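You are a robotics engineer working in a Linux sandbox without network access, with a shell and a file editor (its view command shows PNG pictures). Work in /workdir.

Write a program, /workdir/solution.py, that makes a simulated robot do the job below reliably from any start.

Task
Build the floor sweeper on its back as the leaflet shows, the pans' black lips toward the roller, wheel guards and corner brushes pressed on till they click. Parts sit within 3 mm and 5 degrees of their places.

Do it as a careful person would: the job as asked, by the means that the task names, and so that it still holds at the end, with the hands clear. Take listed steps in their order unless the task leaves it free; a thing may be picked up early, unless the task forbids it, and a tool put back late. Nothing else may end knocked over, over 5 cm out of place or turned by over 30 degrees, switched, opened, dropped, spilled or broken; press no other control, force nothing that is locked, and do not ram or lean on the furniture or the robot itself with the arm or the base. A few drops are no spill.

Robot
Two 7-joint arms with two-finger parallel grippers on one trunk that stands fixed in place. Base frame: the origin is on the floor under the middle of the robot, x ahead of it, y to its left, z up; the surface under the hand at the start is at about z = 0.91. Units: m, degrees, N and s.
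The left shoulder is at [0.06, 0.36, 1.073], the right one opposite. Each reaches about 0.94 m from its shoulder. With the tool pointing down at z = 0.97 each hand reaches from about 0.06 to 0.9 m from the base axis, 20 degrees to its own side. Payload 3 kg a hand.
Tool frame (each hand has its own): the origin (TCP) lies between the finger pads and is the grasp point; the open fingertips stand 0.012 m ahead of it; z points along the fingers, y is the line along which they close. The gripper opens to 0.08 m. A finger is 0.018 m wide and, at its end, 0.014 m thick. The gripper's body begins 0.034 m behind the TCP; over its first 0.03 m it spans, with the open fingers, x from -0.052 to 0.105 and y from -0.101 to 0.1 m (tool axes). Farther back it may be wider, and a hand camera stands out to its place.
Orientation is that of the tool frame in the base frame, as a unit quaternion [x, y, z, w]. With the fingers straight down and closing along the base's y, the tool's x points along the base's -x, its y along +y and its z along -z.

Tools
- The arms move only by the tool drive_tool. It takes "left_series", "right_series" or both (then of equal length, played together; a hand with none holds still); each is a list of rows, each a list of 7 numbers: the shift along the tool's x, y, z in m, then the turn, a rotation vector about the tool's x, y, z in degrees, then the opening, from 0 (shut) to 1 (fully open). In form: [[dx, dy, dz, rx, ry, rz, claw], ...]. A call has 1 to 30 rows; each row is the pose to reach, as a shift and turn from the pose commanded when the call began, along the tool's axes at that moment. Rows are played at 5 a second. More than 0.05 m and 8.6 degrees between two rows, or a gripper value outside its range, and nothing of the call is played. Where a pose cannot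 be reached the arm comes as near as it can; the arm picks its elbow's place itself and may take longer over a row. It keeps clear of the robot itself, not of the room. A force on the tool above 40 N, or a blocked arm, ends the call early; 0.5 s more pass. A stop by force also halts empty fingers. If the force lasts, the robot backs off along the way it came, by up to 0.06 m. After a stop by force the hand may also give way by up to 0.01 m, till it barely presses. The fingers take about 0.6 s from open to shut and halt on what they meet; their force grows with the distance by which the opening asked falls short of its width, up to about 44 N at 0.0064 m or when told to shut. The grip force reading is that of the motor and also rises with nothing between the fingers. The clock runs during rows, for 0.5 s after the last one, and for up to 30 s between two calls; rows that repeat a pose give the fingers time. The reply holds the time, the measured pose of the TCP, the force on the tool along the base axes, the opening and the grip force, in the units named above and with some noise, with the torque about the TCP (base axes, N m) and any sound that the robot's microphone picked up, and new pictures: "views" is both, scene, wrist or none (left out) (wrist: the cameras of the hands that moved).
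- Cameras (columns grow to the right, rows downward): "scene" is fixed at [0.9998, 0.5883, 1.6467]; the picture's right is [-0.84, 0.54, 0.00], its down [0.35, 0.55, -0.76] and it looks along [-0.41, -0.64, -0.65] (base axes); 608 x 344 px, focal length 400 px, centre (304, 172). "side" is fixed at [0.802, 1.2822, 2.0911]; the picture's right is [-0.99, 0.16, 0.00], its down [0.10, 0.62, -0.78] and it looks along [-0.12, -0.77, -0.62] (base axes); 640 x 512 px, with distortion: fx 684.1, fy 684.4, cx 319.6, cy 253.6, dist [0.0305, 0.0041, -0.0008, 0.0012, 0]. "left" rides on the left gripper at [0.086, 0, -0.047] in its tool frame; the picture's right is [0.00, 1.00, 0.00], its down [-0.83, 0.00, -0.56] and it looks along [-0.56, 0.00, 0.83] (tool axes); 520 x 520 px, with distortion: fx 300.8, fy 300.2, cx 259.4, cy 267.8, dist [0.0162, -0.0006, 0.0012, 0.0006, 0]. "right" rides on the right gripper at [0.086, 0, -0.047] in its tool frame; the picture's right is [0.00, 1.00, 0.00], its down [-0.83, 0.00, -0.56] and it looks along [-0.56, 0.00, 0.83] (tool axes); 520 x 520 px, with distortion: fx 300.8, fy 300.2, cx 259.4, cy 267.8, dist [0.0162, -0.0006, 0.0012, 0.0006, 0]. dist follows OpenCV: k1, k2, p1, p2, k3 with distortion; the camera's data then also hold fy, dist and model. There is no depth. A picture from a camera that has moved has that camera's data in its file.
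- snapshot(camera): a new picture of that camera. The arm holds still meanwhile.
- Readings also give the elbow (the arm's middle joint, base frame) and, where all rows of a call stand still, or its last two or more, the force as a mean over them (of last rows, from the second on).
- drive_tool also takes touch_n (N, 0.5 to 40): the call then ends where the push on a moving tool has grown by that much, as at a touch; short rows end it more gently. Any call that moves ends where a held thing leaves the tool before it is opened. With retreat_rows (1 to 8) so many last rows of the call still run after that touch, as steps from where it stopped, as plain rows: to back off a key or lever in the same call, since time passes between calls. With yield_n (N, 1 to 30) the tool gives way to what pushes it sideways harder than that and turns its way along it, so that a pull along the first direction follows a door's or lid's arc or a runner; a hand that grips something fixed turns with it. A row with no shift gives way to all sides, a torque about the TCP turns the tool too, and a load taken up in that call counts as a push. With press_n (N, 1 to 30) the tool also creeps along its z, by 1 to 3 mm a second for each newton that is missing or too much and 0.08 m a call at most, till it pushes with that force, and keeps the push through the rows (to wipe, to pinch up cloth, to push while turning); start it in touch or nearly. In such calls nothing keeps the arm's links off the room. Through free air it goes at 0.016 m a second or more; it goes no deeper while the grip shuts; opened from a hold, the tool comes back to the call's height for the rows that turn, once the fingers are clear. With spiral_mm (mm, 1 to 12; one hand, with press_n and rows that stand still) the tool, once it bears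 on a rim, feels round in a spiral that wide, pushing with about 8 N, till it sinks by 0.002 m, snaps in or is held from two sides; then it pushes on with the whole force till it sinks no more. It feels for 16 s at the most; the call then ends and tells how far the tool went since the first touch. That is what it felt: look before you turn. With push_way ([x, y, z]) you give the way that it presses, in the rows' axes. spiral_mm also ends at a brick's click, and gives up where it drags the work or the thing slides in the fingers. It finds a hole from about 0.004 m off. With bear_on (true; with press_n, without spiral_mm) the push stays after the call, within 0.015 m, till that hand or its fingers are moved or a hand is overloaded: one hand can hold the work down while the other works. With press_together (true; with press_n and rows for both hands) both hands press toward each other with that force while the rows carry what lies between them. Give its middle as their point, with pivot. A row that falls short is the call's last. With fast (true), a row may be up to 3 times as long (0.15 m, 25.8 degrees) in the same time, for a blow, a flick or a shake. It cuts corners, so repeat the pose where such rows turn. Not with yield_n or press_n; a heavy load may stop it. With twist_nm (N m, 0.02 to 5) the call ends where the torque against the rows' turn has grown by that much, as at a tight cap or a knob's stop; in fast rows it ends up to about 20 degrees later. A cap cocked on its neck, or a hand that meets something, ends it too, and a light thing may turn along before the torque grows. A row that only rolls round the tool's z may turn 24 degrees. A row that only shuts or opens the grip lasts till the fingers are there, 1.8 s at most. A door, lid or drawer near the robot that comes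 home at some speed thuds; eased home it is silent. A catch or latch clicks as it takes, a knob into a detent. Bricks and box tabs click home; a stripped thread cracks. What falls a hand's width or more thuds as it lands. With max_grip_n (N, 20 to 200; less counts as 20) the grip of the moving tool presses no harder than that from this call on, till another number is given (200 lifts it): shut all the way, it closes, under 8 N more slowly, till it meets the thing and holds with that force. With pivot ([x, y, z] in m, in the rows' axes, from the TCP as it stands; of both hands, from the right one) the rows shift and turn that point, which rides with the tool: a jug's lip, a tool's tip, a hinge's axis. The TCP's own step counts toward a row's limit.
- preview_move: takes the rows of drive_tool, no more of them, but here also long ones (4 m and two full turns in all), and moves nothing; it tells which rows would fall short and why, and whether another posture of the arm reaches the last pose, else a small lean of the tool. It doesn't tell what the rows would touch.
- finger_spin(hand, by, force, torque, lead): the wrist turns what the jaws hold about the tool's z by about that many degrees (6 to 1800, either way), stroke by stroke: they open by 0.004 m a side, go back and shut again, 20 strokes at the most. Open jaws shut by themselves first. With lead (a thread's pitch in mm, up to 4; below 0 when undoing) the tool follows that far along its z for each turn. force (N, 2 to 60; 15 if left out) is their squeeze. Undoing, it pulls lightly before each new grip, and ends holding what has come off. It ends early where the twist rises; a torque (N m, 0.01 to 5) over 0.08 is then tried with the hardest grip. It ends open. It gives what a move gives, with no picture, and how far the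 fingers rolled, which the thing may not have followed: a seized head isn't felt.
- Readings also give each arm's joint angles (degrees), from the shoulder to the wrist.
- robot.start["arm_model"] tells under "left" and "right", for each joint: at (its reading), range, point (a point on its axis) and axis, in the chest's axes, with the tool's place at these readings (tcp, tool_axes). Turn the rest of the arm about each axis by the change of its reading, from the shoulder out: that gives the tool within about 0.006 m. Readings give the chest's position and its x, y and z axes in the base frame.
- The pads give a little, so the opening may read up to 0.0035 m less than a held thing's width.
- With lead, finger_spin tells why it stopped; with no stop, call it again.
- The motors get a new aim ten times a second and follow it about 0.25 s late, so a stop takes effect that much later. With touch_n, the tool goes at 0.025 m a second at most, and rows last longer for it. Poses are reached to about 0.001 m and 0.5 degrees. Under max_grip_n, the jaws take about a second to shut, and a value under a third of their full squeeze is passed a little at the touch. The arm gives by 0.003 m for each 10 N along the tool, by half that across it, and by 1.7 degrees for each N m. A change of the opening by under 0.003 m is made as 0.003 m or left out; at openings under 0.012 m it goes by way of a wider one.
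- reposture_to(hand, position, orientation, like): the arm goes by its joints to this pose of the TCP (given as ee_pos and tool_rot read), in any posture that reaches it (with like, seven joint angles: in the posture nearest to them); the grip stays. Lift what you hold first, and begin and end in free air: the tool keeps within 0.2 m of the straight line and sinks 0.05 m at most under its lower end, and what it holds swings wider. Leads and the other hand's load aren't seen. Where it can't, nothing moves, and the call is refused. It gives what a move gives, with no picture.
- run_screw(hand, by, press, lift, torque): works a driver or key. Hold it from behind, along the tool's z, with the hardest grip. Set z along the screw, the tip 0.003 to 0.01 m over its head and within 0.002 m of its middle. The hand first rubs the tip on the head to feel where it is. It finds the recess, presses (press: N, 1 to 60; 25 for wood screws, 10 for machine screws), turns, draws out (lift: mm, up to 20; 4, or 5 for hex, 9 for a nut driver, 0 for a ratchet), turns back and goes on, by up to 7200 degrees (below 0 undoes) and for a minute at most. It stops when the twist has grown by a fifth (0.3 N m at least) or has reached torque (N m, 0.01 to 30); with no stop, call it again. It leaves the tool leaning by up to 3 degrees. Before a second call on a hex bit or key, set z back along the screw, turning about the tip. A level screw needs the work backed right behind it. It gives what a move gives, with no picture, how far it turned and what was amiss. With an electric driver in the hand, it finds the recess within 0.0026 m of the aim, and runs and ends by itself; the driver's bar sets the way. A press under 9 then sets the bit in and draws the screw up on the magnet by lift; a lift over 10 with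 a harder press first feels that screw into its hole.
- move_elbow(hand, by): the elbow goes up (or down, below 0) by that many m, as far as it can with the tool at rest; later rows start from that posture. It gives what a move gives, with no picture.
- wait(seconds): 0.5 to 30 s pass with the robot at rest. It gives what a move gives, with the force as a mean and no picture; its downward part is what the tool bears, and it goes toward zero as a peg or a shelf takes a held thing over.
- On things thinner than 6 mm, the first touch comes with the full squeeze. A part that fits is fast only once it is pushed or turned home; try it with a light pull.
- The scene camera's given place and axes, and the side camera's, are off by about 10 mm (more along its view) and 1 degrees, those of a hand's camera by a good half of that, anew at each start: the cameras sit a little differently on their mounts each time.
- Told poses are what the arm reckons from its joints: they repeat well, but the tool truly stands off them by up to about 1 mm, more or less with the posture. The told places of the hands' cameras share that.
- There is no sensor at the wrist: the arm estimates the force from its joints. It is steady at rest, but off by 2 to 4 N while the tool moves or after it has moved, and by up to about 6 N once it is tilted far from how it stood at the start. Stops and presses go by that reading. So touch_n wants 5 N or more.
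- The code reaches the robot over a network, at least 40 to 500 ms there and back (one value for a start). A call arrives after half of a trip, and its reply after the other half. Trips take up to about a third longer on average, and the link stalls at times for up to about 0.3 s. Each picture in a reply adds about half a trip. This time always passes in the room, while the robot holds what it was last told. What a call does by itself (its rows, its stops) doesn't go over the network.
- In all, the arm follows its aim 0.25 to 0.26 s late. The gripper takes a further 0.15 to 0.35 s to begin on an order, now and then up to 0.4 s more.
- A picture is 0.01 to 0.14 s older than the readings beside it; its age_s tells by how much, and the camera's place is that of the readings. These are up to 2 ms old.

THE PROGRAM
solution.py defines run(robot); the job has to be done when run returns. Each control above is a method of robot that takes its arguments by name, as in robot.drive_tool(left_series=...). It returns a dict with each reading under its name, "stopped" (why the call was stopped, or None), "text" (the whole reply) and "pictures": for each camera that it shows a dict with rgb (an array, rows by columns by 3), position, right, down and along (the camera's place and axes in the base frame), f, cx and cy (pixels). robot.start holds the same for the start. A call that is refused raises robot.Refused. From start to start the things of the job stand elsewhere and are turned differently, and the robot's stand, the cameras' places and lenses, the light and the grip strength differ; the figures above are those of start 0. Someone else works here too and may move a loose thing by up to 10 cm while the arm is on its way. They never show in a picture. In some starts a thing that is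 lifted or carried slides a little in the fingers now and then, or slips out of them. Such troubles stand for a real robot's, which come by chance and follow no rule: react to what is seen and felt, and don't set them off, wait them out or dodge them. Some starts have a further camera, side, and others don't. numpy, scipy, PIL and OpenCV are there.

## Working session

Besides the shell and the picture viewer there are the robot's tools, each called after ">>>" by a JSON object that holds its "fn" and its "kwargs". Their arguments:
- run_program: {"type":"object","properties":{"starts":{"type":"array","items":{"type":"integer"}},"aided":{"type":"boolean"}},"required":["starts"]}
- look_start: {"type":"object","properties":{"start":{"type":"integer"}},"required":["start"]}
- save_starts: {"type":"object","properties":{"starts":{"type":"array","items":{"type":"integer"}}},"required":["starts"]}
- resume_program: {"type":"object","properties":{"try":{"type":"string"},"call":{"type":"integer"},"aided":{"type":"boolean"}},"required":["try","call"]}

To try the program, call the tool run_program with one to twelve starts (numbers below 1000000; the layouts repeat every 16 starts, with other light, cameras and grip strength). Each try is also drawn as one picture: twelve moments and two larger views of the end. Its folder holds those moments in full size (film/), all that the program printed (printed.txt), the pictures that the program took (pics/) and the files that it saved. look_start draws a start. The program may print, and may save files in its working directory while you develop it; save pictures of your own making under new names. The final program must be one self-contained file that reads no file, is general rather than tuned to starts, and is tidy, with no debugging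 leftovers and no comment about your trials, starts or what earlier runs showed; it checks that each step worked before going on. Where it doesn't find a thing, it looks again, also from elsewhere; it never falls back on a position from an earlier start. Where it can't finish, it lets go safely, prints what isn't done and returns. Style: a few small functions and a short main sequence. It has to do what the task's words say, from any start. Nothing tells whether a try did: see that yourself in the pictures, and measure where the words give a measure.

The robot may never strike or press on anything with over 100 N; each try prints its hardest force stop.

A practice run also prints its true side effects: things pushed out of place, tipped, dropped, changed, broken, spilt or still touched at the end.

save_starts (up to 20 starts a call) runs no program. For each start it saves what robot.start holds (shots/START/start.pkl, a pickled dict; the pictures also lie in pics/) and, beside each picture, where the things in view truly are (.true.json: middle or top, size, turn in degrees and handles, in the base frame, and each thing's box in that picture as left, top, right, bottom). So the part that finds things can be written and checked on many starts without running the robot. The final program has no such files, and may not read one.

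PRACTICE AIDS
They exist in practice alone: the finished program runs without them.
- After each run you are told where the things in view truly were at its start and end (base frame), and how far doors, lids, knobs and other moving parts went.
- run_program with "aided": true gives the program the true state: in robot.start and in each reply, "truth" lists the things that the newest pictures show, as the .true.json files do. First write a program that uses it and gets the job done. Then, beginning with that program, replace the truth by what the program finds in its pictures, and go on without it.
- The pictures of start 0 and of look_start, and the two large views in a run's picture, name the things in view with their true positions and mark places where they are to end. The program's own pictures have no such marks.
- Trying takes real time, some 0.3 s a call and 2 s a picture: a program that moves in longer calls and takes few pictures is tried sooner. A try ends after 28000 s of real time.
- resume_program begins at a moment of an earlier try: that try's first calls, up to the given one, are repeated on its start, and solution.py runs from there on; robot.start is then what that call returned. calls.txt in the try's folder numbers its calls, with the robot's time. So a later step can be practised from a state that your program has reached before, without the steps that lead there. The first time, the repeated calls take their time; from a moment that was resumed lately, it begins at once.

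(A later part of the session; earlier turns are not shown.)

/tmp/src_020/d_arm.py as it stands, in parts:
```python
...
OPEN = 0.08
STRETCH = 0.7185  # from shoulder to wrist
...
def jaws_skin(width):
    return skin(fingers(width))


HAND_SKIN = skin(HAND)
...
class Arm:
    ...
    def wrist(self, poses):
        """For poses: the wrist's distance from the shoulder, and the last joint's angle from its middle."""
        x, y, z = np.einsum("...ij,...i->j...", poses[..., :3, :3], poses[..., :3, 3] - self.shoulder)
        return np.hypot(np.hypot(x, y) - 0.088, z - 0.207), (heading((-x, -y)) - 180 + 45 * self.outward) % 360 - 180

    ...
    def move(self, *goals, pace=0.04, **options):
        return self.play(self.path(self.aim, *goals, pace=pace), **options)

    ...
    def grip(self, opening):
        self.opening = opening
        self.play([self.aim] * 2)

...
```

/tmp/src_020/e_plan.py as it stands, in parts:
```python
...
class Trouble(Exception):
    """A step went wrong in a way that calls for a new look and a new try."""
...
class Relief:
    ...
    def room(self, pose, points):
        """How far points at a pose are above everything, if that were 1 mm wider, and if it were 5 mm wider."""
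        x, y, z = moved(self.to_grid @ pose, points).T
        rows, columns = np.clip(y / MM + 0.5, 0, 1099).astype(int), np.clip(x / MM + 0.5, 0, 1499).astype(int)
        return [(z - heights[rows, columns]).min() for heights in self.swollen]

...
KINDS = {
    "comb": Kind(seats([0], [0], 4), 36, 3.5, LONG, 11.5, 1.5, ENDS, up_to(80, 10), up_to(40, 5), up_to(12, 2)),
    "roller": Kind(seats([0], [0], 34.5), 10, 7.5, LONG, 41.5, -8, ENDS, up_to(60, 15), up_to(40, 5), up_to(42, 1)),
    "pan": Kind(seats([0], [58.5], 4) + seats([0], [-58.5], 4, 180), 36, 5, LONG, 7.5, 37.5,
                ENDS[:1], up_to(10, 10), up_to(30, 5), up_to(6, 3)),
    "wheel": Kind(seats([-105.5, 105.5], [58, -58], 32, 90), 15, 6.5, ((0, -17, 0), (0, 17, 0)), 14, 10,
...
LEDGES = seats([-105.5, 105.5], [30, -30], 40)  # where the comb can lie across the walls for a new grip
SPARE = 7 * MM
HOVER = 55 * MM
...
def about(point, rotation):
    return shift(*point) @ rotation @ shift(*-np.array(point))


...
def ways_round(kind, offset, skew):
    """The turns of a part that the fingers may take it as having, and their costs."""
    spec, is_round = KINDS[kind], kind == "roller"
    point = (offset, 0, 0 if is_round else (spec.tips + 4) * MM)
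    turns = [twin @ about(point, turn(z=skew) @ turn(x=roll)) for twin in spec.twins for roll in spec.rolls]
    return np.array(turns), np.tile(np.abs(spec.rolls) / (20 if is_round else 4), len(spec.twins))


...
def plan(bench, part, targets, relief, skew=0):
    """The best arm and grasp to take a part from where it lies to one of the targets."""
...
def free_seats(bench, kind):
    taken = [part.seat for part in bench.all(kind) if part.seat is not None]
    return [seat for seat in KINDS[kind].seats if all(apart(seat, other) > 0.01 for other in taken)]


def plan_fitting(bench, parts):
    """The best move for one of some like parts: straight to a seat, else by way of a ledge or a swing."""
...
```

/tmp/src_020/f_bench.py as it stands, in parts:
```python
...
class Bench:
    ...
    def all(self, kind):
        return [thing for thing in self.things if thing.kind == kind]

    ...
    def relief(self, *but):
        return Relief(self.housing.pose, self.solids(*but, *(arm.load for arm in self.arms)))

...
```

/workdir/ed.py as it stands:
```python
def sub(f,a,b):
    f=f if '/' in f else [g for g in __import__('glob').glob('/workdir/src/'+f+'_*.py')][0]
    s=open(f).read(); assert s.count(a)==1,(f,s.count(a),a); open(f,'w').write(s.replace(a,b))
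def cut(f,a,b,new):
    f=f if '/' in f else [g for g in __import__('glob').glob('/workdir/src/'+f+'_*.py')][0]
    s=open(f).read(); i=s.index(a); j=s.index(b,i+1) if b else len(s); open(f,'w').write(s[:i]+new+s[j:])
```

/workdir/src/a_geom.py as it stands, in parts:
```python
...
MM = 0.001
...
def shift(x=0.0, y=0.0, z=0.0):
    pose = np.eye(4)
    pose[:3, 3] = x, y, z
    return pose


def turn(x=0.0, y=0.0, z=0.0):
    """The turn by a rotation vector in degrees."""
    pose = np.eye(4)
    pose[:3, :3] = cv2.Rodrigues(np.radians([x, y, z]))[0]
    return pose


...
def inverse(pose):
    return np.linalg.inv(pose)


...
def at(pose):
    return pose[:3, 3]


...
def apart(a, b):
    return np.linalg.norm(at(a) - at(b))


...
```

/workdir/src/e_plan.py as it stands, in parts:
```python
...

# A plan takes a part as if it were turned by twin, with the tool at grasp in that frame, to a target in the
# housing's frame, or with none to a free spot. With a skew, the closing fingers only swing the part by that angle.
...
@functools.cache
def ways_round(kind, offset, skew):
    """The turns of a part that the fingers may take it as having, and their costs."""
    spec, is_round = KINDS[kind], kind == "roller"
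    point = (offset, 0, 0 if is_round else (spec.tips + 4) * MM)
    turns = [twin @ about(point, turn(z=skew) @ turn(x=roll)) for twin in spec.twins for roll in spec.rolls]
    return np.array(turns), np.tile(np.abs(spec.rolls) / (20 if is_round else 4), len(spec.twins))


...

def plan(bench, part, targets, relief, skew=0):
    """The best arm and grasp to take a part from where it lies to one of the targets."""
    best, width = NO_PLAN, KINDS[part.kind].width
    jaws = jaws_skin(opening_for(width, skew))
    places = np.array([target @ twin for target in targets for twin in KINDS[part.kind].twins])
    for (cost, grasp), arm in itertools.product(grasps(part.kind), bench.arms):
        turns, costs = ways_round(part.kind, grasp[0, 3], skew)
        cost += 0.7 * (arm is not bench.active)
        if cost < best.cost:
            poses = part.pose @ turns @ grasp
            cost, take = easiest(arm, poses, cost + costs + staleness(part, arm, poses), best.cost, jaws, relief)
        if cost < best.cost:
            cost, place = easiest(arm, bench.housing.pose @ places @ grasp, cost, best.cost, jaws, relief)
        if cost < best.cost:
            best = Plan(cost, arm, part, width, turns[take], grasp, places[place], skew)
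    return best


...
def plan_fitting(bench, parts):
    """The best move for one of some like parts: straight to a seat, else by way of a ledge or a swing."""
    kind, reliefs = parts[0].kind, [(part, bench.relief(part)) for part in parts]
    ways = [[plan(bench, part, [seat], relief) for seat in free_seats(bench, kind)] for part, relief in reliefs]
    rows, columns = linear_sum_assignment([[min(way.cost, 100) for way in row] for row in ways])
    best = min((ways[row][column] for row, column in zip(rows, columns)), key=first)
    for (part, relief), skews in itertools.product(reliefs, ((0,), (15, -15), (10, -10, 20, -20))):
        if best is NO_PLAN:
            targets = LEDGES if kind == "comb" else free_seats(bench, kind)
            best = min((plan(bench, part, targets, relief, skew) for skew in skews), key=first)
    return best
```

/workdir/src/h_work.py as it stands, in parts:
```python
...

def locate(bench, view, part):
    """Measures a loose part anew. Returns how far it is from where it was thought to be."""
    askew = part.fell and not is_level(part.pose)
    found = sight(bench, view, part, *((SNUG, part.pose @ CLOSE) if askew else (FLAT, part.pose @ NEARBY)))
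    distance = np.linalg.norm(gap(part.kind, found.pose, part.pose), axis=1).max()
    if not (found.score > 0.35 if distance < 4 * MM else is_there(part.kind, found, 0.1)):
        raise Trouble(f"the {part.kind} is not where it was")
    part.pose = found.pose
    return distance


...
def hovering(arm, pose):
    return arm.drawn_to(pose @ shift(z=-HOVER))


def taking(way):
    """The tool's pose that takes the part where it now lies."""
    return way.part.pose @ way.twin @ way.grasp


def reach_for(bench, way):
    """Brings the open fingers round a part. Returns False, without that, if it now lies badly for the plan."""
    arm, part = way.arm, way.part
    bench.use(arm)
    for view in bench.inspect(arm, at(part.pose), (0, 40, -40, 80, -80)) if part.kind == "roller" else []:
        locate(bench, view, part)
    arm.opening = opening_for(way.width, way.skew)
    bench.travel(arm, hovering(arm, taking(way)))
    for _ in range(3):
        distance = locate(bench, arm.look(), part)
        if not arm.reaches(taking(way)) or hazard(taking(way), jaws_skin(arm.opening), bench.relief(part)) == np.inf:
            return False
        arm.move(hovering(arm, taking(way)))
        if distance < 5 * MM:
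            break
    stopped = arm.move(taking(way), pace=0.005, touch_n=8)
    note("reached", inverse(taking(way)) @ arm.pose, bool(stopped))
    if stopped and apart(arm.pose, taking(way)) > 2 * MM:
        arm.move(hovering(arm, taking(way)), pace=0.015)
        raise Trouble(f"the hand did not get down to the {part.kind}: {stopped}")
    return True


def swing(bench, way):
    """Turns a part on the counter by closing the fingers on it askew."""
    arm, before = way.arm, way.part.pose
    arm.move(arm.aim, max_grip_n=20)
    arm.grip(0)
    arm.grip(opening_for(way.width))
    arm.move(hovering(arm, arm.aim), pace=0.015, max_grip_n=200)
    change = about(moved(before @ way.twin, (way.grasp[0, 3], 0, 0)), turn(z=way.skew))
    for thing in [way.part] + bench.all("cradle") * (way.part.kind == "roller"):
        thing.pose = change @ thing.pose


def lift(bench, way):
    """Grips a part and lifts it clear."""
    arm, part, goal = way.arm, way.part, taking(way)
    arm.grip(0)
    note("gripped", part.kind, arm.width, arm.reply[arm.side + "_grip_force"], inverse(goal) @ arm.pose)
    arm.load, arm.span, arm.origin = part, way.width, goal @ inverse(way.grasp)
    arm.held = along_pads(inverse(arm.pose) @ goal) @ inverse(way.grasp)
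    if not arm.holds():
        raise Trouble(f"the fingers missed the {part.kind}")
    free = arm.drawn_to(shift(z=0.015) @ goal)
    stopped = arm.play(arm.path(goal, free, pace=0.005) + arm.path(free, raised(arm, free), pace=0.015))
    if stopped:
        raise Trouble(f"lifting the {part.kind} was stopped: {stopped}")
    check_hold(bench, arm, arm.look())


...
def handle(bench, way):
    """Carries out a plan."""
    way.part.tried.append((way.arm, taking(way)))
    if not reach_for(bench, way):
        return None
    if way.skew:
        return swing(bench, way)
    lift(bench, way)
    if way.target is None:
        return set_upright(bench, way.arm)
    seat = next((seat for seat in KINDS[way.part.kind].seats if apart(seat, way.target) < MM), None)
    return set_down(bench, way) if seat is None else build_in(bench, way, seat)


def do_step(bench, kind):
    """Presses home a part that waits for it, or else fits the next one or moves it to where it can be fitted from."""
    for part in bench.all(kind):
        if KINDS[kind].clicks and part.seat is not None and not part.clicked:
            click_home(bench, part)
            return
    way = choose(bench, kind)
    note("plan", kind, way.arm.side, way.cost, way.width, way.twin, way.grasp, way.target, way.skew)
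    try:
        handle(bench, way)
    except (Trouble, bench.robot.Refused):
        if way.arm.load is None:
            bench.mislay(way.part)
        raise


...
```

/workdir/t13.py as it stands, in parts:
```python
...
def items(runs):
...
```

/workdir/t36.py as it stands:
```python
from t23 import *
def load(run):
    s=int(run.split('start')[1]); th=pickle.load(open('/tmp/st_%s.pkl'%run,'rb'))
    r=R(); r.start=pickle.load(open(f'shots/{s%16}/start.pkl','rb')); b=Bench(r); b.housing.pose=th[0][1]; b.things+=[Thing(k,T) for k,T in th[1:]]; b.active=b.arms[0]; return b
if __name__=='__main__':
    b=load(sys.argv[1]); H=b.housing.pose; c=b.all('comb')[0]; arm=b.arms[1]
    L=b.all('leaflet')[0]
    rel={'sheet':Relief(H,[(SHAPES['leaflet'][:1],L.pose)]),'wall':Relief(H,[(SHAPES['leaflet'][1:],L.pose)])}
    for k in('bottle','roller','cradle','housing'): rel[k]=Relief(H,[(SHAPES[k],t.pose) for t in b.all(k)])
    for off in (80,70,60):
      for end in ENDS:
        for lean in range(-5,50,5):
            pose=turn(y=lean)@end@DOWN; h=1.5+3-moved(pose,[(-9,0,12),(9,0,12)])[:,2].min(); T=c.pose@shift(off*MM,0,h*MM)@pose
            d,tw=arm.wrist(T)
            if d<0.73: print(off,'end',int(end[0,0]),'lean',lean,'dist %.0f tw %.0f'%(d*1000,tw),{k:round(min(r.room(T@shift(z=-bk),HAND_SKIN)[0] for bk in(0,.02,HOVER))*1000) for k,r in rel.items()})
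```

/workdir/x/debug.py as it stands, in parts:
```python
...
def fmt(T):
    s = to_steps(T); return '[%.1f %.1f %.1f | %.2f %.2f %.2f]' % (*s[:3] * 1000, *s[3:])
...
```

View /workdir/v/a.png

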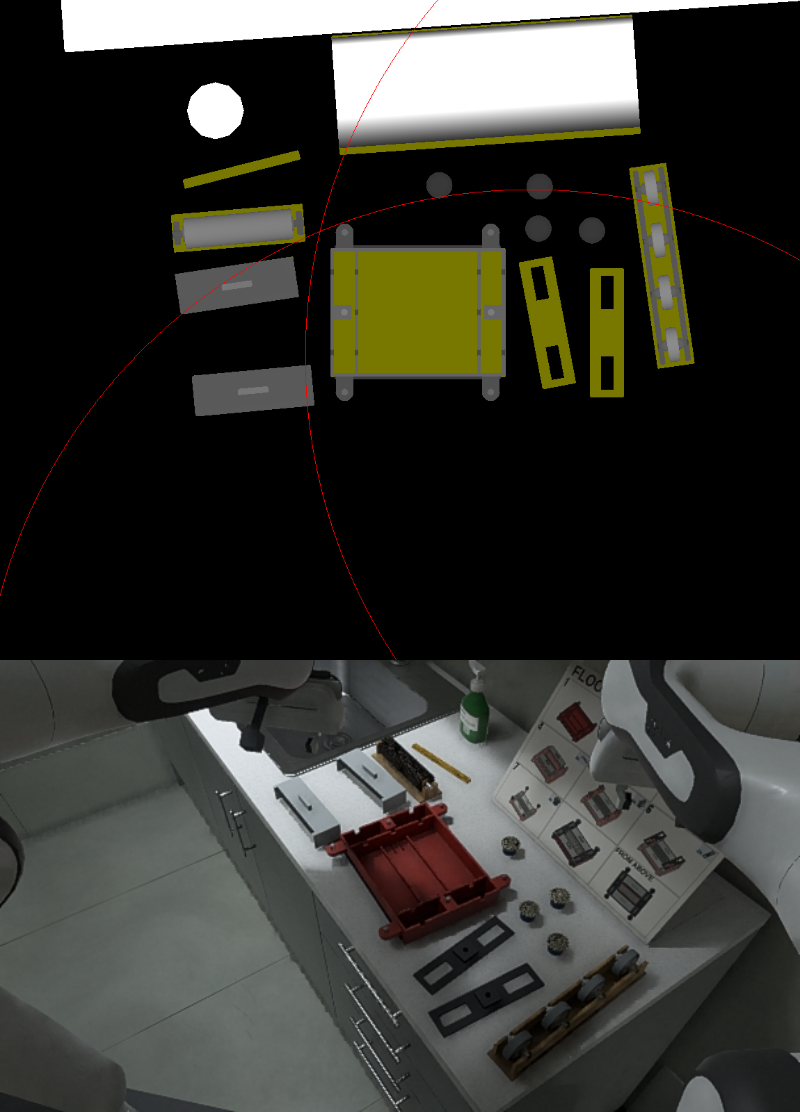

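```bash
cd /workdir && export OMP_NUM_THREADS=1 && python3 - <<'E'
from ed import *
cut('e','# A plan takes a part','def gap','''# Fingers that close on a part askew, or off its middle, move it on the counter: by so many degrees and mm.
Nudge = namedtuple("Nudge", "skew rake")
NO_NUDGE = Nudge(0, 0)
NUDGES = [[NO_NUDGE], [Nudge(0, rake) for rake in (22, -22)], [Nudge(skew, 0) for skew in (15, -15)],
          [Nudge(skew, rake) for skew in (10, -10) for rake in (0, 12, -12)], [Nudge(skew, 0) for skew in (20, -20)]]

# A plan takes a part as if it were turned by twin, with the tool at grasp in that frame, to a target in the
# housing's frame, or with none to a free spot. With a nudge, it only moves the part to where it can be taken so.
Plan = namedtuple("Plan", "cost arm part width twin grasp target nudge", defaults=[None] * 6 + [NO_NUDGE])
NO_PLAN = Plan(np.inf)


def opening_for(width, nudge=NO_NUDGE):
    return round((width + abs(nudge.skew) / 2 + 2 * abs(nudge.rake)) * MM + SPARE, 3)


''')
sub('e','def ways_round(kind, offset, skew):','def ways_round(kind, offset, nudge):')
sub('e','''    turns = [twin @ about(point, turn(z=skew) @ turn(x=roll)) for twin in spec.twins for roll in spec.rolls]
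''','''    push = shift(y=nudge.rake * MM) @ turn(z=nudge.skew)
    turns = [twin @ about(point, push @ turn(x=roll)) for twin in spec.twins for roll in spec.rolls]
''')
sub('e','def plan(bench, part, targets, relief, skew=0):','def plan(bench, part, targets, relief, nudge=NO_NUDGE):')
sub('e','jaws = jaws_skin(opening_for(width, skew))','jaws = jaws_skin(opening_for(width, nudge))')
sub('e','ways_round(part.kind, grasp[0, 3], skew)','ways_round(part.kind, grasp[0, 3], nudge)')
sub('e','places[place], skew)','places[place], nudge)')
cut('e','    for (part, relief), skews in',None,'''    for (part, relief), nudges in itertools.product(reliefs, NUDGES):
        if best is NO_PLAN:
            targets = LEDGES if kind == "comb" else free_seats(bench, kind)
            best = min((plan(bench, part, targets, relief, nudge) for nudge in nudges
                        if opening_for(KINDS[kind].width, nudge) <= OPEN), key=first, default=NO_PLAN)
    return best
''')
sub('e','else by way of a ledge or a swing','else by way of a ledge or a nudge')
sub('h','opening_for(way.width, way.skew)','opening_for(way.width, way.nudge)')
cut('h','def swing','def lift','''def push_aside(bench, way):
    """Moves a part on the counter by closing the fingers gently on it."""
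    arm, before = way.arm, way.part.pose
    arm.move(arm.aim, max_grip_n=20)
    arm.grip(0)
    arm.grip(opening_for(way.width))
    arm.move(hovering(arm, arm.aim), pace=0.015, max_grip_n=200)
    change = shift(*at(before @ way.twin)[:2]) @ turn(z=way.nudge.skew) @ shift(*-at(before)[:2])
    for thing in [way.part] + bench.all("cradle") * (way.part.kind == "roller"):
        thing.pose = change @ thing.pose


''')
sub('h','''    if way.skew:
        return swing(bench, way)''','''    if way.nudge != NO_NUDGE:
        return push_aside(bench, way)''')
sub('h','way.target, way.skew)','way.target, way.nudge)')
E
cat > t39.py <<'E'
from t36 import *
run=sys.argv[1]
for dy,dx in [tuple(map(float,a.split(','))) for a in sys.argv[2:]]:
    b=load(run); H=b.housing.pose; c=b.all('comb')[0]; L=b.all('leaflet')[0]; L.pose=L.pose@shift(dx*MM,dy*MM); b.active=b.arms[1]
    for step in range(3):
        t=time.time(); P=plan_fitting(b,[c]); t=time.time()-t
        if P is NO_PLAN: print(dy,dx,'none %.0fs'%t,flush=True); break
        T=taking(P); rel=b.relief(c); r=np.min([rel.room(T@shift(z=-bk),HAND_SKIN) for bk in(0,.02,HOVER)],0)*1000
        print(dy,dx,'%.1f'%P.cost,P.arm.side,P.nudge,fmt(P.twin),fmt(P.grasp),r.round(),'reach %.0f'%((STRETCH-P.arm.wrist(T)[0])*1000),'%.0fs'%t,flush=True)
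        if P.nudge==NO_NUDGE: break
        before=c.pose; c.pose=shift(*at(before@P.twin)[:2])@turn(z=P.nudge.skew)@shift(*-at(before)[:2])@before; print('   ->',fmt(inverse(H)@c.pose))
E
(timeout 500 python3 t39.py 020_start69 0,0 -8,0 0,-8 > /tmp/o1 & timeout 500 python3 t39.py 018_start37 0,0 -12,-5 > /tmp/o2; wait); cat /tmp/o1 /tmp/o2
```

```text
0.0 0.0 9.9 right Nudge(skew=0, rake=22) [-0.0 -21.6 0.0 | -0.00 -6.28 179.89] [-70.0 0.0 18.4 | 0.00 165.00 0.00] [10.  2.] reach 5 10s
   -> [-247.9 184.6 0.0 | -0.01 0.00 14.28]
0.0 0.0 14.4 right Nudge(skew=0, rake=0) [0.0 1.1 0.1 | -0.00 -18.82 179.01] [-70.0 0.0 19.4 | 0.00 170.00 0.00] [5. 3.] reach 6 3s
-8.0 0.0 16.7 right Nudge(skew=0, rake=22) [-0.0 -21.4 0.0 | -0.00 -9.42 179.75] [-80.0 0.0 19.4 | 0.00 170.00 0.00] [ 6. -2.] reach 3 10s
   -> [-247.9 184.8 0.0 | -0.01 0.00 14.28]
-8.0 0.0 14.4 right Nudge(skew=0, rake=0) [0.0 1.1 0.1 | -0.00 -18.82 179.01] [-70.0 0.0 19.4 | 0.00 170.00 0.00] [5. 3.] reach 6 3s
0.0 -8.0 9.9 right Nudge(skew=0, rake=22) [-0.0 -21.6 0.0 | -0.00 -6.28 179.89] [-70.0 0.0 18.4 | 0.00 165.00 0.00] [10.  2.] reach 5 7s
   -> [-247.9 184.6 0.0 | -0.01 0.00 14.28]
0.0 -8.0 14.4 right Nudge(skew=0, rake=0) [0.0 1.1 0.1 | -0.00 -18.82 179.01] [-70.0 0.0 19.4 | 0.00 170.00 0.00] [5. 3.] reach 6 2s
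0.0 0.0 7.8 right Nudge(skew=0, rake=22) [-0.0 -22.0 0.0 | 0.00 0.00 180.00] [-80.0 0.0 16.9 | 0.00 165.00 0.00] [9. 1.] reach 5 8s
   -> [-247.7 185.7 0.1 | -0.01 0.02 14.16]
0.0 0.0 11.9 right Nudge(skew=0, rake=0) [0.0 0.2 0.0 | 2.00 0.00 0.00] [60.0 0.0 20.4 | 177.27 -0.00 -31.26] [10.  2.] reach 6 3s
-12.0 -5.0 15.4 right Nudge(skew=0, rake=22) [-0.0 -21.4 0.0 | -0.00 -9.42 179.75] [-80.0 0.0 19.4 | 0.00 170.00 0.00] [8. 0.] reach 3 10s
   -> [-247.8 186.2 0.1 | -0.01 0.02 14.16]
-12.0 -5.0 15.4 right Nudge(skew=0, rake=0) [0.0 1.1 0.1 | -0.00 -18.82 179.01] [-70.0 0.0 19.4 | 0.00 170.00 0.00] [ 5. -2.] reach 6 3s
```

```bash
cd /workdir && export OMP_NUM_THREADS=1 && python3 lg.py 020_start65/ 0 75 | cut -c1-200; python3 lg.py 020_start66/ 0 40 | grep -A12 "plan roller" | cut -c1-200 | head -30;  python3 lg.py 020_start74/ 0 40 | grep -A12 "plan roller" | cut -c1-200 | head -30
```

```text
== 020_start65
cal left [-0.7 -6.3 -4.7 | 0.41 0.44 0.18] [637.4 72.7 910.0 | 0 0 -133.11] [0.22 0.17 0.14 0.17 0.13 0.15 0.18] [0.93, 0.87, 0.93, 0.95, 0.93, 0.95, 0.94]
cal right [-2.0 -2.5 11.7 | -0.35 -0.14 0.16] [637.5 71.3 910.0 | 0 0 -132.85] [0.35 0.25 0.3  0.22 0.21 0.16] [0.91, 0.87, 0.93, 0.92, 0.92, 0.94]
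plan comb left 5.8235 11.5 [0 0.2 0 | 0 -3.14 179.97] [-20.0 0 14.2 | -179.83 0 -7.85] [0 0 4.0 | 0 0 180.00] 0
  k26 locate .81 [0 -1.1 0.1 | 0 -0.03 0.03] T[ 1 -1 -1]
reached [0.1 0.1 0.1 | 0.01 -0.06 0] False
gripped comb 0.0113 31.5 [0.1 0 0 | 0.01 -0.06 0]
  k27 hold .64/.68/.67 [0 -1.2 0 | 0.01 0.01 0.03] T[-3 0 -1]
  k31 hold .59/.70/.68 [0 -1.2 1.2 | 0.01 -0.03 0.11] T[-3 0 -1]
  k33 foll .73 [-1.4 -0.9 0.4 | -0.02 -0.04 -0.28] T[ 1 0 -1]
down [-0.2 -0.5 -0.4 | -0.16 -0.04 -0.05] [-1.0, 1.3, 2.0] [-0.16, -0.11, 0.2]
  k34 foll .72 [0.9 0 -0.2 | 0 0.06 -0.06] T[ 2 0 -1]
  k35 judge .88/.88 [0.4 0.1 1.6 | 0.01 -0.07 0.27] T[ 0 0 -2]
seat comb 0.88 True
plan roller left 14.8865 41.5 [1.5 11.6 0 | -7.10 -53.94 156.64] [-45.0 0 10.4 | -178.46 0 -23.49] [0 0 34.5 | 0 0 180.00] -15
  k37 locate .73 [0.8 0.5 -0.1 | 0 0.06 0.35] T[ 1 -1 0]
  k38 locate .71 [-1.9 -0.5 0.2 | 0 0.03 -0.30] T[3 0 0]
reached [0.1 0.1 -1.4 | 0.17 -0.16 0.07] False
plan roller left 14.2415 41.5 [0 0 0 | 0 -55.62 171.19] [-60.0 0 10.4 | 0 165.00 0] [0 0 34.5 | 0 0 0] 0
  k39 locate .61 [2.4 -10.3 -0.1 | 0.01 -0.12 7.06] T[1 0 0]
  k40 locate .65 [-1.7 0.3 0.2 | 0 0.02 7.54] T[ 3 -1 -1]
plan roller left 20.3179 41.5 [1.5 11.6 0 | -7.10 -53.94 156.64] [-45.0 0 10.9 | -177.27 0 -31.26] [0 0 34.5 | 0 0 180.00] -15
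  k41 locate .69 [1.8 0 -0.1 | 0 -0.06 -0.12] T[ 1 -1 0]
  k42 locate .75 [-0.3 -0.4 0.2 | 0 0.01 0.45] T[ 1 -1 -1]
reached [0.8 0.2 -0.9 | 0.24 0.12 -0.13] False
plan roller left 15.1406 41.5 [2.0 15.5 0 | 29.83 -3.93 -14.65] [60.0 0 9.9 | 173.87 0 -46.59] [0 0 34.5 | 0 0 0] -15
  k43 locate .68 [1.4 -7.6 -0.1 | 0 -0.09 4.07] T[1 0 0]
  k44 locate .67 [1.6 -0.9 0.5 | 0 0.03 -0.49] T[-1 1 -1]
reached [-0.6 0.8 0.5 | -0.15 -0.10 0.03] False
plan roller left 13.61 41.5 [0 0 0 | 0 -46.59 173.87] [-60.0 0 8.2 | -175.73 0 -38.96] [0 0 34.5 | 0 0 180.00] 0
  k45 locate .72 [-1.2 -6.5 0.1 | 0 -0.03 5.29] T[-1 2 -1]
  k46 locate .52 [-12.9 -0.3 0 | 0 -0.03 1.11] T[12 2 -1]
TROUBLE the roller is not where it was [-164.0 189.4 82.0 | 8.40 -150.54 -40.72] 0.0485
  k48 find .93/.94 [0.5 -4.1 -0.4 | 0.01 0.04 0.12] T[1 0 0]
review cradle 0.1593 [-4.0 -2.1 0 | 0 0 7.75]
review guard 0.9147 [-0.9 0 -0.1 | 0.01 0.08 -1.18]
fallen roller [49, 50] round (-247, 220, 0) 0.28(-267, 251, 38) r0 0.26(-246, 211, 21) r0 0.25(-247, 216, 21) r0 0.14(-221, 232, 31) r0 T [((-248, 221, 30), 8)]
plan roller left 12.1385 41.5 [0 0 0 | 0 -52.63 172.13] [-60.0 0 9.4 | -177.27 0 -31.26] [0 0 34.5 | 0 0 180.00] 0
  k53 locate .87 [-0.3 0.2 0 | 0 -0.08 -0.07] T[ 0 1 -1]
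  k54 locate .86 [-1.2 0.5 0.3 | 0 -0.02 -0.91] T[ 2 0 -1]
reached [-0.1 0.3 -0.3 | 0.09 -0.04 0.04] False
gripped roller 0.0403 31.3 [0.2 0.1 -0.4 | 0.14 0.16 -0.05]
SABOTAGE roller carry 4 22
   LANDED [-196.   95.   21.] yaw -110.0 tilt 135 [0.901, 0.96]
stuck [176.5 160.9 65.0 | -24.39 -0.60 -8.25] clock: 367.4
TROUBLE the left arm was stopped on its way: the held thing left the tool [-128.2 160.9 104.9 | 5.45 -156.78 -35.96] 0.0
  k56 find .93/.94 [0.2 -4.1 0.2 | 0.01 0.02 -0.03] T[1 0 0]
review guard 0.9214 [0.3 0 0 | 0.03 0.10 0.07]
review brush 0.7899 [-0.9 1.1 0 | 0.01 0 0]
review cradle 0.9558 [0 0.5 0.1 | 0.03 -0.01 0.59]
fallen roller [57, 58, 59, 60] round (-188, 166, 0) 0.27(-234, 205, 22) r0 0.22(-223, 201, 29) r0 0.21(-220, 202, 23) r0 0.20(-222, 198, 30) r0 T [((-196, 95, 21), 135)]
plan roller left 1.4714 41.5 [0 0 0 | 6.00 0 0] [0 0 4.0 | 0 180.00 0] [0 0 34.5 | 0 0 0] 0
  k65 locate .80 [0 -0.3 0.1 | 0 0 0.03] T[0 0 0]
  k66 locate .77 [-0.9 0.5 0.3 | 0 0.03 0.12] T[ 1 -1 -1]
reached [0 -0.5 0.1 | -0.04 0.13 -0.09] False
gripped roller 0.0406 31.2 [0 -0.4 0 | -0.04 0.13 -0.09]
  k67 foll .67 [-0.6 0.1 0.2 | -0.05 0.04 0.03] T[ 2 0 -1]
down [-0.3 -0.6 1.0 | -0.21 -0.26 -0.16] [-0.8, -0.3, 0.9] [-0.08, -0.16, 0.27]
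  k68 foll .80 [0.8 -0.2 0 | 0.07 -0.11 -0.12] T[ 1 0 -1]
  k69 judge .66/.70 [-0.9 0.7 0.9 | 0 -0.09 -0.32] T[ 2 0 -1]
seat roller 0.66 True
plan pan left 0.965 7.5 [0 0 0 | 0 0 0] [0 0 49.5 | 0 180.00 0] [0 58.5 4.0 | 0 0 0] 0
  k71 locate .86 [0.1 0.4 0 | -0.02 0.37 0.11] T[1 0 0]
reached [-0.5 0 0.5 | -0.17 0.19 -0.06] False
gripped pan 0.0074 30.9 [-0.6 0.1 0.4 | -0.17 0.19 -0.06]
  k72 hold .72/.72/.71 [1.2 1.0 -0.1 | -0.05 0 0.05] T[2 0 0]
  k76 hold .30/.76/.76 [1.1 0.9 -0.2 | -0.03 0.11 0.04] T[2 0 1]
  k78 foll .81 [0.2 0.4 0.2 | -0.01 -0.09 0.02] T[ 1 0 -1]
down [-0.1 0.8 -0.5 | -0.03 0.16 0.10] [-1.7, -0.6, 5.9] [-0.11, -0.11, -0.03]
  k79 foll .81 [0.6 0.6 -0.1 | -0.02 0.02 0.20] T[ 1 0 -1]
  k80 judge .75/.75 [-1.2 0.2 0.4 | -0.01 0.27 0.06] T[ 2 0 -1]
seat pan 0.75 True
plan pan left 0.8541 7.5 [0 0 0 | 0 0 0] [0 0 49.5 | -180.00 0 0] [0 -58.5 4.0 | 0 0 180.00] 0
  k82 locate .86 [-0.7 -0.3 0.2 | 0.08 -0.33 0.03] T[0 0 0]
reached [-0.2 0.6 -0.3 | -0.06 -0.03 0.12] False
gripped pan 0.0072 30.7 [0 0.8 -0.3 | -0.06 -0.03 0.12]
plan roller left 18.0038 41.5 [2.0 15.5 0 | -3.40 -25.84 163.12] [-60.0 0 11.2 | -175.73 0 -38.96] [0 0 34.5 | 0 0 180.00] -15
  k35 locate .81 [0 0.1 -0.1 | 0 -0.05 -0.57] T[-1 0 0]
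  k36 locate .91 [0 -0.8 0.2 | 0 -0.01 0.25] T[-1 1 0]
reached [0.2 -0.4 -0.1 | 0.19 0.08 -0.04] False
plan roller left 17.3974 41.5 [0 0 0 | 18.00 0 0] [60.0 0 11.4 | 173.87 0 -46.59] [0 0 34.5 | 0 0 0] 0
  k37 locate .79 [-1.3 -0.3 0 | 0 -0.10 -0.05] T[1 0 0]
  k38 locate .82 [0.8 -0.2 0.6 | 0 -0.10 0.04] T[ 0 0 -1]
plan roller left 17.3045 41.5 [0 0 0 | 0 -28.16 177.78] [-60.0 0 9.4 | -177.27 0 -31.26] [0 0 34.5 | 0 0 180.00] 0
  k39 locate .79 [-0.8 -0.3 0 | 0 -0.07 -0.15] T[ 1 0 -1]
  k40 locate .89 [0 0 0.1 | 0 0.04 0.04] T[ 1 0 -1]
reached [-0.2 -0.4 -0.6 | 0.25 -0.05 -0.07] False
gripped roller 0.0403 33.0 [-0.7 -0.5 0.3 | 0.01 -0.19 0.13]
  k41 foll .75 [0.2 1.1 -0.3 | 0 -0.02 0.14] T[0 0 0]
down [0.1 -0.1 1.1 | 0.22 0.08 -0.06] [0.4, 1.0, 1.2] [-0.24, 0.03, 0.13]
  k42 foll .84 [1.5 -0.1 0.1 | 0.03 -0.06 0.02] T[-1 0 -1]
  k43 judge .55/.58 [-0.4 -0.1 0.1 | 0 -0.03 0.04] T[-2 0 0]
seat roller 0.55 True
plan pan left 0.855 7.5 [0 0 0 | 0 0 0] [0 0 49.5 | 0 180.00 0] [0 58.5 4.0 | 0 0 0] 0
  k45 locate .89 [-0.5 0.3 0.3 | -0.03 -0.14 0.11] T[0 0 0]
reached [-0.5 0 -0.4 | -0.11 0.23 -0.03] False
plan roller left 13.4035 41.5 [2.0 15.5 0 | -6.92 -52.56 157.08] [-60.0 0 9.9 | -179.32 0 -15.69] [0 0 34.5 | 0 0 180.00] -15
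  k39 locate .74 [-0.1 -0.2 -0.2 | 0 0.02 -0.11] T[0 0 1]
  k40 locate .59 [-0.3 -1.0 0.1 | 0 -0.06 0.19] T[0 1 0]
reached [-0.4 -0.2 -0.4 | -0.30 -0.04 -0.03] False
plan roller left 12.757 41.5 [0 0 0 | 0 -55.62 171.19] [-60.0 0 8.9 | 0 165.00 0] [0 0 34.5 | 0 0 0] 0
  k41 locate .71 [1.7 -1.5 0 | 0 -0.04 -0.31] T[0 1 0]
  k42 locate .74 [-0.8 -1.3 0.1 | 0 -0.06 0.35] T[1 2 0]
reached [-0.7 -0.2 -1.0 | -0.26 -0.06 -0.07] False
gripped roller 0.0405 29.5 [0.4 0.1 -0.4 | -0.13 0.01 0]
  k43 foll .73 [0.8 0 0 | -0.11 -0.01 -0.02] T[0 1 0]
down [0.1 0 0.8 | 0.06 0.03 -0.16] [0.2, -0.2, 2.5] [0.05, -0.11, -0.25]
  k44 foll .89 [0.4 -1.5 0.2 | 0.01 -0.18 -0.43] T[-1 2 0]
  k46 judge .75/.92 [1.0 -0.1 1.6 | 0 0.85 0.20] T[-2 1 -1]
seat roller 0.92 True
plan pan left 1.0222 7.5 [0 0 0 | 0 0 0] [0 0 49.5 | -180.00 0 0] [0 -58.5 4.0 | 0 0 180.00] 0
  k47 locate .90 [1.0 0.1 0.2 | 0.04 0.33 0.16] T[-1 1 0]
reached [0.1 0.6 0.8 | 0.01 -0.04 -0.27] False
```

```bash
cd /workdir && export OMP_NUM_THREADS=1 && python3 - <<'E'
from ed import *
sub('h','''def locate(bench, view, part):''','''def relocate(bench, part, pose):
    """Notes a loose part's new pose; the roller takes its cradle along."""
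    for cradle in bench.all("cradle") if part.kind == "roller" else []:
        if apart(cradle.pose, part.pose) < 0.035:
            cradle.pose = pose @ inverse(part.pose) @ cradle.pose
    part.pose = pose


def locate(bench, view, part):''')
sub('h','''        raise Trouble(f"the {part.kind} is not where it was")
    part.pose = found.pose
''','''        raise Trouble(f"the {part.kind} is not where it was")
    relocate(bench, part, found.pose)
''')
sub('h','''    change = shift(*at(before @ way.twin)[:2]) @ turn(z=way.nudge.skew) @ shift(*-at(before)[:2])
    for thing in [way.part] + bench.all("cradle") * (way.part.kind == "roller"):
        thing.pose = change @ thing.pose
''','''    relocate(bench, way.part, shift(*at(before @ way.twin)[:2]) @ turn(z=way.nudge.skew) @ shift(*-at(before)[:2]) @ before)
''')
sub('h','arm.move(arm.aim, max_grip_n=20)','arm.move(arm.aim, max_grip_n=40)')
E
grep -n -B3 -A14 "unwound\|^stuck.*clock" runs/020_start76/log.txt | grep -v "^--" | grep -B22 -A6 unwound | cut -c1-260 | head -90; grep -n -A3 unwound runs/0*/log.txt | grep -v start76 | cut -c1-250
```

```text
279-right_torque: [-0.02, 0.14, 0.08]
454-   guard 0.15/0.27(174,-72)
455-short [-1.6 122.1 -1.7 | 2.19 -0.41 -5.76]
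456-short [-0.4 117.9 -1.4 | 2.28 -0.58 -5.33]
457:stuck [1.1 114.0 -2.0 | 2.26 -0.58 -5.17] clock: 1381.1
458-left_ee_pos: [0.5052, 0.7431, 1.0822]
459-left_tool_rot: [0.74, -0.651, 0.129, 0.109]
460-left_contact_force: [1.0, 0.8, 1.5]
461-left_torque: [-0.04, 0.34, -0.04]
462-left_width: 0.0401
463-left_grip_force: 0.1
464-left_joint angles: [-163.8, -47.7, 93.0, 94.1, 55.7, 102.8, 23.1]
465-left_elbow: [0.3101, 0.373, 1.2818]
466-left hand out of reach, approached as far as the arm can: row 1 (row 1: joint 1 at its end (1 is at the shoulder); short by 0.036 m and 2.0 degrees)
467-right_ee_pos: [0.1693, -0.6609, 1.0927]
468-right_tool_rot: [0.572, 0.82, 0.0, 0.002]
469-right_contact_force: [0.8, 0.2, 2.5]
470-right_torque: [0.19, 0.1, 0.15]
471-right_width: 0.0799
477-chest axes: [[1.0, 0.0, 0.0], [0.0, 1.0, 0.0], [0.0, 0.0, 1.0]]
478-short [-64.5 0.7 185.3 | 0.17 -0.22 0.52]
479-short [-59.3 0.6 174.8 | 0.17 -0.22 0.52]
480:unwound left [-148.8, -41.4, 79.7, 96.7, 42.4, 101.7, 22.3] [-154.8 -263.4 117.5 | -0.04 10.12 -22.95] stopped (left hand): the arm was blocked; the commanded pose is now the measured one
481-short [29.4 79.8 -43.1 | -0.98 -5.14 -0.87]
482-short [30.4 78.2 -43.1 | -0.98 -5.31 -0.87]
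483:stuck [30.8 77.2 -42.4 | -0.90 -5.38 -0.85] clock: 1389.1
484-left_ee_pos: [0.5424, 0.7301, 1.1304]
485-left_tool_rot: [0.716, -0.686, 0.085, 0.095]
486-left_contact_force: [1.3, -0.5, 1.7]
runs/020_start71/log.txt:423:unwound left [-70.8, -39.8, 0.5, 122.4, 0.4, 97.3, -0.4] [-0.1 -0.2 -0.1 | 0.07 -0.09 0.04] None
runs/020_start71/log.txt-424-review rack 0.9585 [0.6 -0.3 -0.0 | 0.04 -0.07 -0.04]
runs/020_start71/log.txt-425-review cradle 0.8851 [-0.8 -0.1 -0.0 | 0.06 -0.04 -0.03]
runs/020_start71/log.txt-426-review brush 0.6668 [0.9 2.4 -0.0 | 0.01 -0.01 -0.00]
--
```

```bash
cd /workdir && sed -n 484,560p runs/020_start76/log.txt | grep -v "^right\|^chest" | cut -c1-260 | head -70; head -5 runs/020_start76/calls.txt | cut -c1-300; grep -n reposture runs/020_start76/calls.txt | cut -c1-300; ls runs/020_start76 | grep -v "^k"
```

```text
left_ee_pos: [0.5424, 0.7301, 1.1304]
left_tool_rot: [0.716, -0.686, 0.085, 0.095]
left_contact_force: [1.3, -0.5, 1.7]
left_torque: [0.05, 0.41, -0.12]
left_width: 0.0401
left_grip_force: 0.1
left_joint angles: [-163.9, -47.3, 93.0, 84.3, 52.5, 105.4, 25.5]
left_elbow: [0.3091, 0.3739, 1.2839]
left hand out of reach, approached as far as the arm can: row 1 (row 1: joint 1 at its end (1 is at the shoulder); short by 0.03 m and 2.0 degrees)
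left joints allow a turn about the tool's z of: [230.0, -90.0]
hardest press of base, trunk or arm so far: 32 N
stops so far: 1
TROUBLE the left arm was stopped on its way: it fell short [-279.4 75.6 219.9 | 177.89 4.57 23.04] 0.0401
GAVE UP guard
plan brush left 0.4499 35 [0.0 0.0 0.0 | 0.00 0.00 90.00] [0.0 0.0 20.5 | 0.00 180.00 0.00] [-105.0 115.0 32.0 | 0.00 0.00 75.00] 0
   k370 locate brush 0.83 [2.5 -3.5 0.0 | -0.05 -0.03 1.50] T[0 0 0]
reached [0.5 -0.5 -0.2 | -0.20 -0.01 -0.09] False
gripped brush 0.034 40.8 [0.2 -0.5 -0.4 | -0.18 0.15 0.08]
   k371 hold brush 0.64 [-0.6 -0.7 -0.1 | 0.01 -0.01 -0.00] T[0 0 1]
   k372 hold brush 0.62 [-0.0 -0.7 -0.7 | 0.01 -0.01 -0.00] T[-1  0  1]
   k373 hold brush 0.60 [-0.6 -0.7 -0.2 | 0.01 -0.01 0.00] T[0 1 0]
   k374 hold brush 0.60 [0.4 -0.7 -1.2 | 0.01 0.01 -0.00] T[-1  1  1]
   k375 foll housing 0.93 [0.2 -0.1 -0.0 | -0.02 -0.02 0.02] T[-1  0 -1]
down [0.5 0.3 1.6 | 0.01 0.09 -0.14] [-0.1, 0.5, 2.4] [0.06, 0.14, -0.07]
   k376 foll housing 0.97 [0.2 0.1 -0.0 | -0.02 -0.02 -0.03] T[-1  0 -1]
   k377 judge brush 0.53 [0.5 0.3 -0.1 | -0.00 0.00 0.00] T[-1  0  1]
seat brush 0.53 True
top left [579.7 555.4 976.8 | 47.38 173.65 -0.00] [0.2 0.1 -2.6 | -0.00 0.00 -0.39]
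      HEARD snap
pressed 22 [0.1 0.3 -1.4 | -0.00 0.00 -0.39] [-2.8, -4.3, 22.9]
short [-1.0 -0.9 8.8 | 0.00 0.00 0.08]
plan brush left 0.4997 35 [0.0 0.0 0.0 | 0.00 0.00 180.00] [0.0 0.0 20.5 | 0.00 180.00 0.00] [-105.0 -115.0 32.0 | 0.00 0.00 75.00] 0
   k378 locate brush 0.72 [3.0 -2.4 0.0 | -0.01 -0.03 -1.50] T[ 0 -1  0]
reached [0.2 -0.2 -0.5 | -0.03 -0.04 -0.05] False
gripped brush 0.0343 40.7 [0.2 -0.3 -0.8 | -0.05 -0.15 -0.05]
   k379 hold brush 0.63 [-0.6 -0.7 -0.1 | 0.01 -0.01 -0.00] T[1 1 0]
   k380 hold brush 0.62 [0.3 -0.7 -1.1 | 0.01 0.01 -0.00] T[0 1 1]
   k381 hold brush 0.61 [-0.7 -0.8 -0.2 | 0.01 -0.01 -0.00] T[1 1 0]
   k382 hold brush 0.66 [0.3 -0.7 -1.1 | 0.01 -0.00 -0.00] T[0 1 1]
   k383 foll housing 0.78 [-0.5 0.7 -0.1 | 0.11 -0.09 -0.07] T[-1  0 -1]
down [-0.4 0.6 1.5 | -0.17 -0.10 -0.15] [-0.1, 0.0, 2.4] [0.08, 0.2, 0.06]
   k384 foll housing 0.49 [-0.8 -0.9 0.1 | 0.25 0.05 0.58] T[ 1  1 -1]
   k385 judge brush 0.66 [-0.0 2.2 0.5 | -0.07 0.06 -0.00] T[-1  0  1]
seat brush 0.66 True
top left [348.3 557.8 977.0 | 0.02 180.00 -0.00] [-0.1 0.5 -2.7 | 0.00 0.34 0.33]
      HEARD snap
pressed 22 [-0.5 0.9 -1.4 | -0.11 0.11 0.45] [-1.2, -4.1, 21.6]
short [0.6 -0.1 8.3 | -0.11 0.11 -0.13]
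plan brush left 0.5558 35 [0.0 0.0 0.0 | 0.00 0.00 120.00] [0.0 0.0 20.5 | 0.00 180.00 0.00] [105.0 115.0 32.0 | 0.00 0.00 75.00] 0
   k386 locate brush 0.80 [0.3 -1.0 0.0 | -0.02 -0.03 1.50] T[-1 -1  0]
reached [-0.4 0.2 0.2 | -0.14 0.01 0.09] False
gripped brush 0.0343 41.5 [-0.4 0.3 0.1 | -0.03 -0.03 -0.06]
   k387 hold brush 0.60 [-0.7 -0.6 -0.2 | 0.01 -0.01 -0.00] T[0 0 0]
   k388 hold brush 0.63 [0.3 -0.6 -1.3 | 0.00 0.01 -0.00] T[-1  0  1]
   k389 hold brush 0.60 [-0.7 -0.6 -0.2 | 0.01 -0.02 -0.00] T[1 1 0]
   k390 hold brush 0.62 [-0.0 -0.6 -0.9 | 0.01 -0.01 -0.00] T[0 1 0]
   k391 foll housing 0.92 [1.0 0.3 -0.0 | -0.05 0.06 -0.62] T[ 0  0 -1]
down [-0.0 0.9 1.3 | -0.08 -0.15 -0.10] [0.4, 0.6, 2.0] [-0.12, 0.2, -0.11]
   k392 foll housing 0.97 [0.1 -0.0 -0.0 | -0.01 0.01 0.02] T[ 0  0 -1]
   k393 judge brush 0.67 [-0.0 0.3 0.1 | -0.10 0.03 0.00] T[-1  0  1]
seat brush 0.67 True
top left [577.5 345.4 977.0 | 47.53 173.61 -0.00] [-0.2 -0.1 -2.3 | 0.09 0.33 -0.24]
      HEARD snap
pressed 22 [-0.4 0.3 -1.1 | -0.00 0.00 -0.24] [-1.6, -2.4, 21.4]
short [-0.0 -0.5 8.9 | 0.19 -0.17 0.23]
plan brush left 1.5957 35 [0.0 0.0 0.0 | 0.00 0.00 -15.00] [0.0 0.0 21.9 | -179.32 0.00 -15.69] [105.0 -115.0 32.0 | -0.00 -0.00 -105.00] 0
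   k394 locate brush 0.60 [1.6 0.4 -0.0 | -0.01 -0.00 -0.00] T[ 0 -1  0]
1 1.5 s drive_tool
2 2.7 s drive_tool
3 2.9 s snapshot
4 11.4 s drive_tool
5 12.2 s drive_tool
543:543 1385.6 s reposture_to
calls.txt
film
film.png
log.txt
pics
printed.txt
solution.py
```

```bash
cd /workdir && python3 - <<'E'
import pickle,json
s=pickle.load(open('shots/12/start.pkl','rb'))
m=s['arm_model']['left']
for k,v in m.items(): print(k,v)
print(s['left_joint angles'],s['right_joint angles'])
print(s['arm_model']['right']['range'])
E
grep -h "joint angles" runs/0*/log.txt | grep left | head -30; sed -n 400,423p runs/020_start71/log.txt | cut -c1-220
```

```text
at [-7.37, -43.0, -0.59, 140.14, -0.47, 82.81, -7.8]
range [[-164.0, 164.0], [-99.0, 99.0], [-164.0, 164.0], [6.0, 174.0], [-164.0, 164.0], [-33.0, 179.0], [-209.0, 119.0]]
point [[0.06, 0.36, 0.0], [0.06, 0.36, 0.0], [-0.1537, 0.3324, 0.2311], [-0.094, 0.3409, 0.2874], [0.2936, 0.3943, 0.3215], [0.2936, 0.3943, 0.3215], [0.3809, 0.4063, 0.2146]]
axis [[0.0, 0.0, -1.0], [-0.1283, 0.9917, 0.0], [0.6764, 0.0875, -0.7313], [-0.1358, 0.9907, -0.0071], [-0.9832, -0.1339, 0.1242], [-0.1348, 0.9909, 0.001], [-0.0009, -0.0011, 1.0]]
slides [False, False, False, False, False, False, False]
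tcp [0.381, 0.4064, 0.1146]
tool_axes [[-1.0, 0.0009, -0.0009], [0.0009, 1.0, 0.0011], [0.0009, 0.0011, -1.0]]
[-7.4, -43.0, -0.6, 140.1, -0.5, 82.8, -7.8] [38.7, 4.1, 5.2, 100.8, -0.4, 75.1, 44.0]
[[-164.0, 164.0], [-99.0, 99.0], [-164.0, 164.0], [6.0, 174.0], [-164.0, 164.0], [-33.0, 179.0], [-209.0, 119.0]]
left_joint angles: [14.9, -20.4, -16.5, 154.6, -8.0, 45.0, -87.0]
left_joint angles: [7.4, -8.7, -37.3, 140.9, -2.0, 48.8, -120.1]
left_joint angles: [11.2, 3.0, -11.2, 133.4, -0.1, 45.7, -16.9]
left_joint angles: [-4.0, 10.8, -18.6, 123.5, 2.8, 48.2, -41.2]
left_joint angles: [-7.6, -23.1, -31.8, 159.3, -20.4, 45.5, -23.6]
left_joint angles: [11.8, -31.4, -12.6, 166.2, -12.4, 58.7, -6.9]
left_joint angles: [-42.2, -47.2, -23.6, 153.2, -18.2, 72.5, 16.8]
left_joint angles: [7.9, 63.2, 24.2, 33.7, -23.7, 76.7, -107.6]
left_joint angles: [-38.3, -51.9, -15.4, 158.0, -13.0, 73.3, 13.1]
left_joint angles: [-47.1, -46.6, -19.9, 153.5, -15.2, 72.0, 14.0]
left_joint angles: [29.8, 19.1, -14.4, 99.0, 5.5, 62.4, -19.8]
left_joint angles: [-7.9, -67.6, -46.7, 150.4, -42.4, 89.1, 40.6]
left_joint angles: [36.2, 26.9, -11.0, 87.0, 5.2, 66.5, -30.1]
left_joint angles: [-40.8, -47.5, -24.9, 153.2, -18.9, 72.6, 17.5]
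left_joint angles: [-49.2, -45.5, -18.2, 153.8, -13.4, 70.7, 12.4]
left_joint angles: [-23.7, -55.5, -37.7, 152.1, -31.1, 78.8, 29.1]
left_joint angles: [22.9, 20.9, 3.1, 95.6, -1.1, 63.7, -60.1]
left_joint angles: [65.1, 12.2, -26.1, 110.2, 6.0, 59.0, -10.9]
left_joint angles: [163.6, -71.8, -91.1, 54.0, -80.2, 85.0, 21.5]
left_joint angles: [163.7, -65.2, -91.4, 94.2, -63.6, 83.8, -25.5]
left_joint angles: [163.7, -64.2, -91.8, 94.2, -63.3, 83.7, -21.4]
left_joint angles: [163.9, -63.6, -92.1, 93.7, -62.9, 84.1, -19.3]
left_joint angles: [163.5, -63.0, -92.2, 93.9, -62.9, 83.8, -17.1]
left_joint angles: [3.8, -79.8, -50.2, 148.6, -50.5, 100.2, 50.1]
left_joint angles: [163.6, -71.8, -91.0, 54.0, -80.4, 85.6, 21.9]
left_joint angles: [163.7, -69.6, -91.0, 57.7, -80.4, 93.8, 53.8]
left_joint angles: [163.2, -68.5, -92.5, 56.7, -75.0, 94.0, 42.2]
left_joint angles: [6.4, -83.2, -50.8, 148.3, -52.1, 103.4, 51.6]
left_joint angles: [6.4, -83.2, -50.8, 148.3, -52.1, 103.4, 51.6]
left_joint angles: [6.4, -83.2, -50.8, 148.3, -52.1, 103.4, 51.6]
stuck [-121.4 65.0 21.5 | 2.64 -6.80 9.48] clock: 1227.4
left_ee_pos: [0.7982, 0.1066, 1.0799]
left_tool_rot: [-0.204, 0.968, 0.027, 0.144]
left_contact_force: [1.7, -2.6, 0.5]
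left_torque: [0.27, -0.04, 0.04]
left_width: 0.0399
left_grip_force: 0.0
left_joint angles: [163.4, -69.9, -90.0, 61.8, -87.8, 93.1, 68.9]
left_elbow: [0.368, 0.3659, 1.1811]
left hand out of reach, approached as far as the arm can: row 1 (row 1: joint 1 at its end (1 is at the shoulder); short by 0.033 m and 3.0 degrees)
right_ee_pos: [0.1691, -0.6607, 1.0931]
right_tool_rot: [0.574, 0.819, -0.001, 0.0]
right_contact_force: [3.5, -1.9, 0.8]
right_torque: [0.11, 0.31, -0.14]
right_width: 0.0
right_grip_force: 26.1
right_joint angles: [-61.5, -43.6, -7.4, 154.0, -5.5, 69.4, 5.1]
right_elbow: [-0.0249, -0.226, 1.3579]
left joints allow a turn about the tool's z of: [270.0, -50.0]
chest position: [-0.0001, -0.0001, 1.0729]
chest axes: [[1.0, 0.0, 0.0], [0.0, 1.0, 0.0], [0.0, 0.0, 1.0]]
short [15.8 -23.7 155.7 | -0.07 -0.00 -0.47]
short [14.5 -20.1 140.2 | -0.22 0.09 -0.56]
unwound left [-70.8, -39.8, 0.5, 122.4, 0.4, 97.3, -0.4] [-0.1 -0.2 -0.1 | 0.07 -0.09 0.04] None
```

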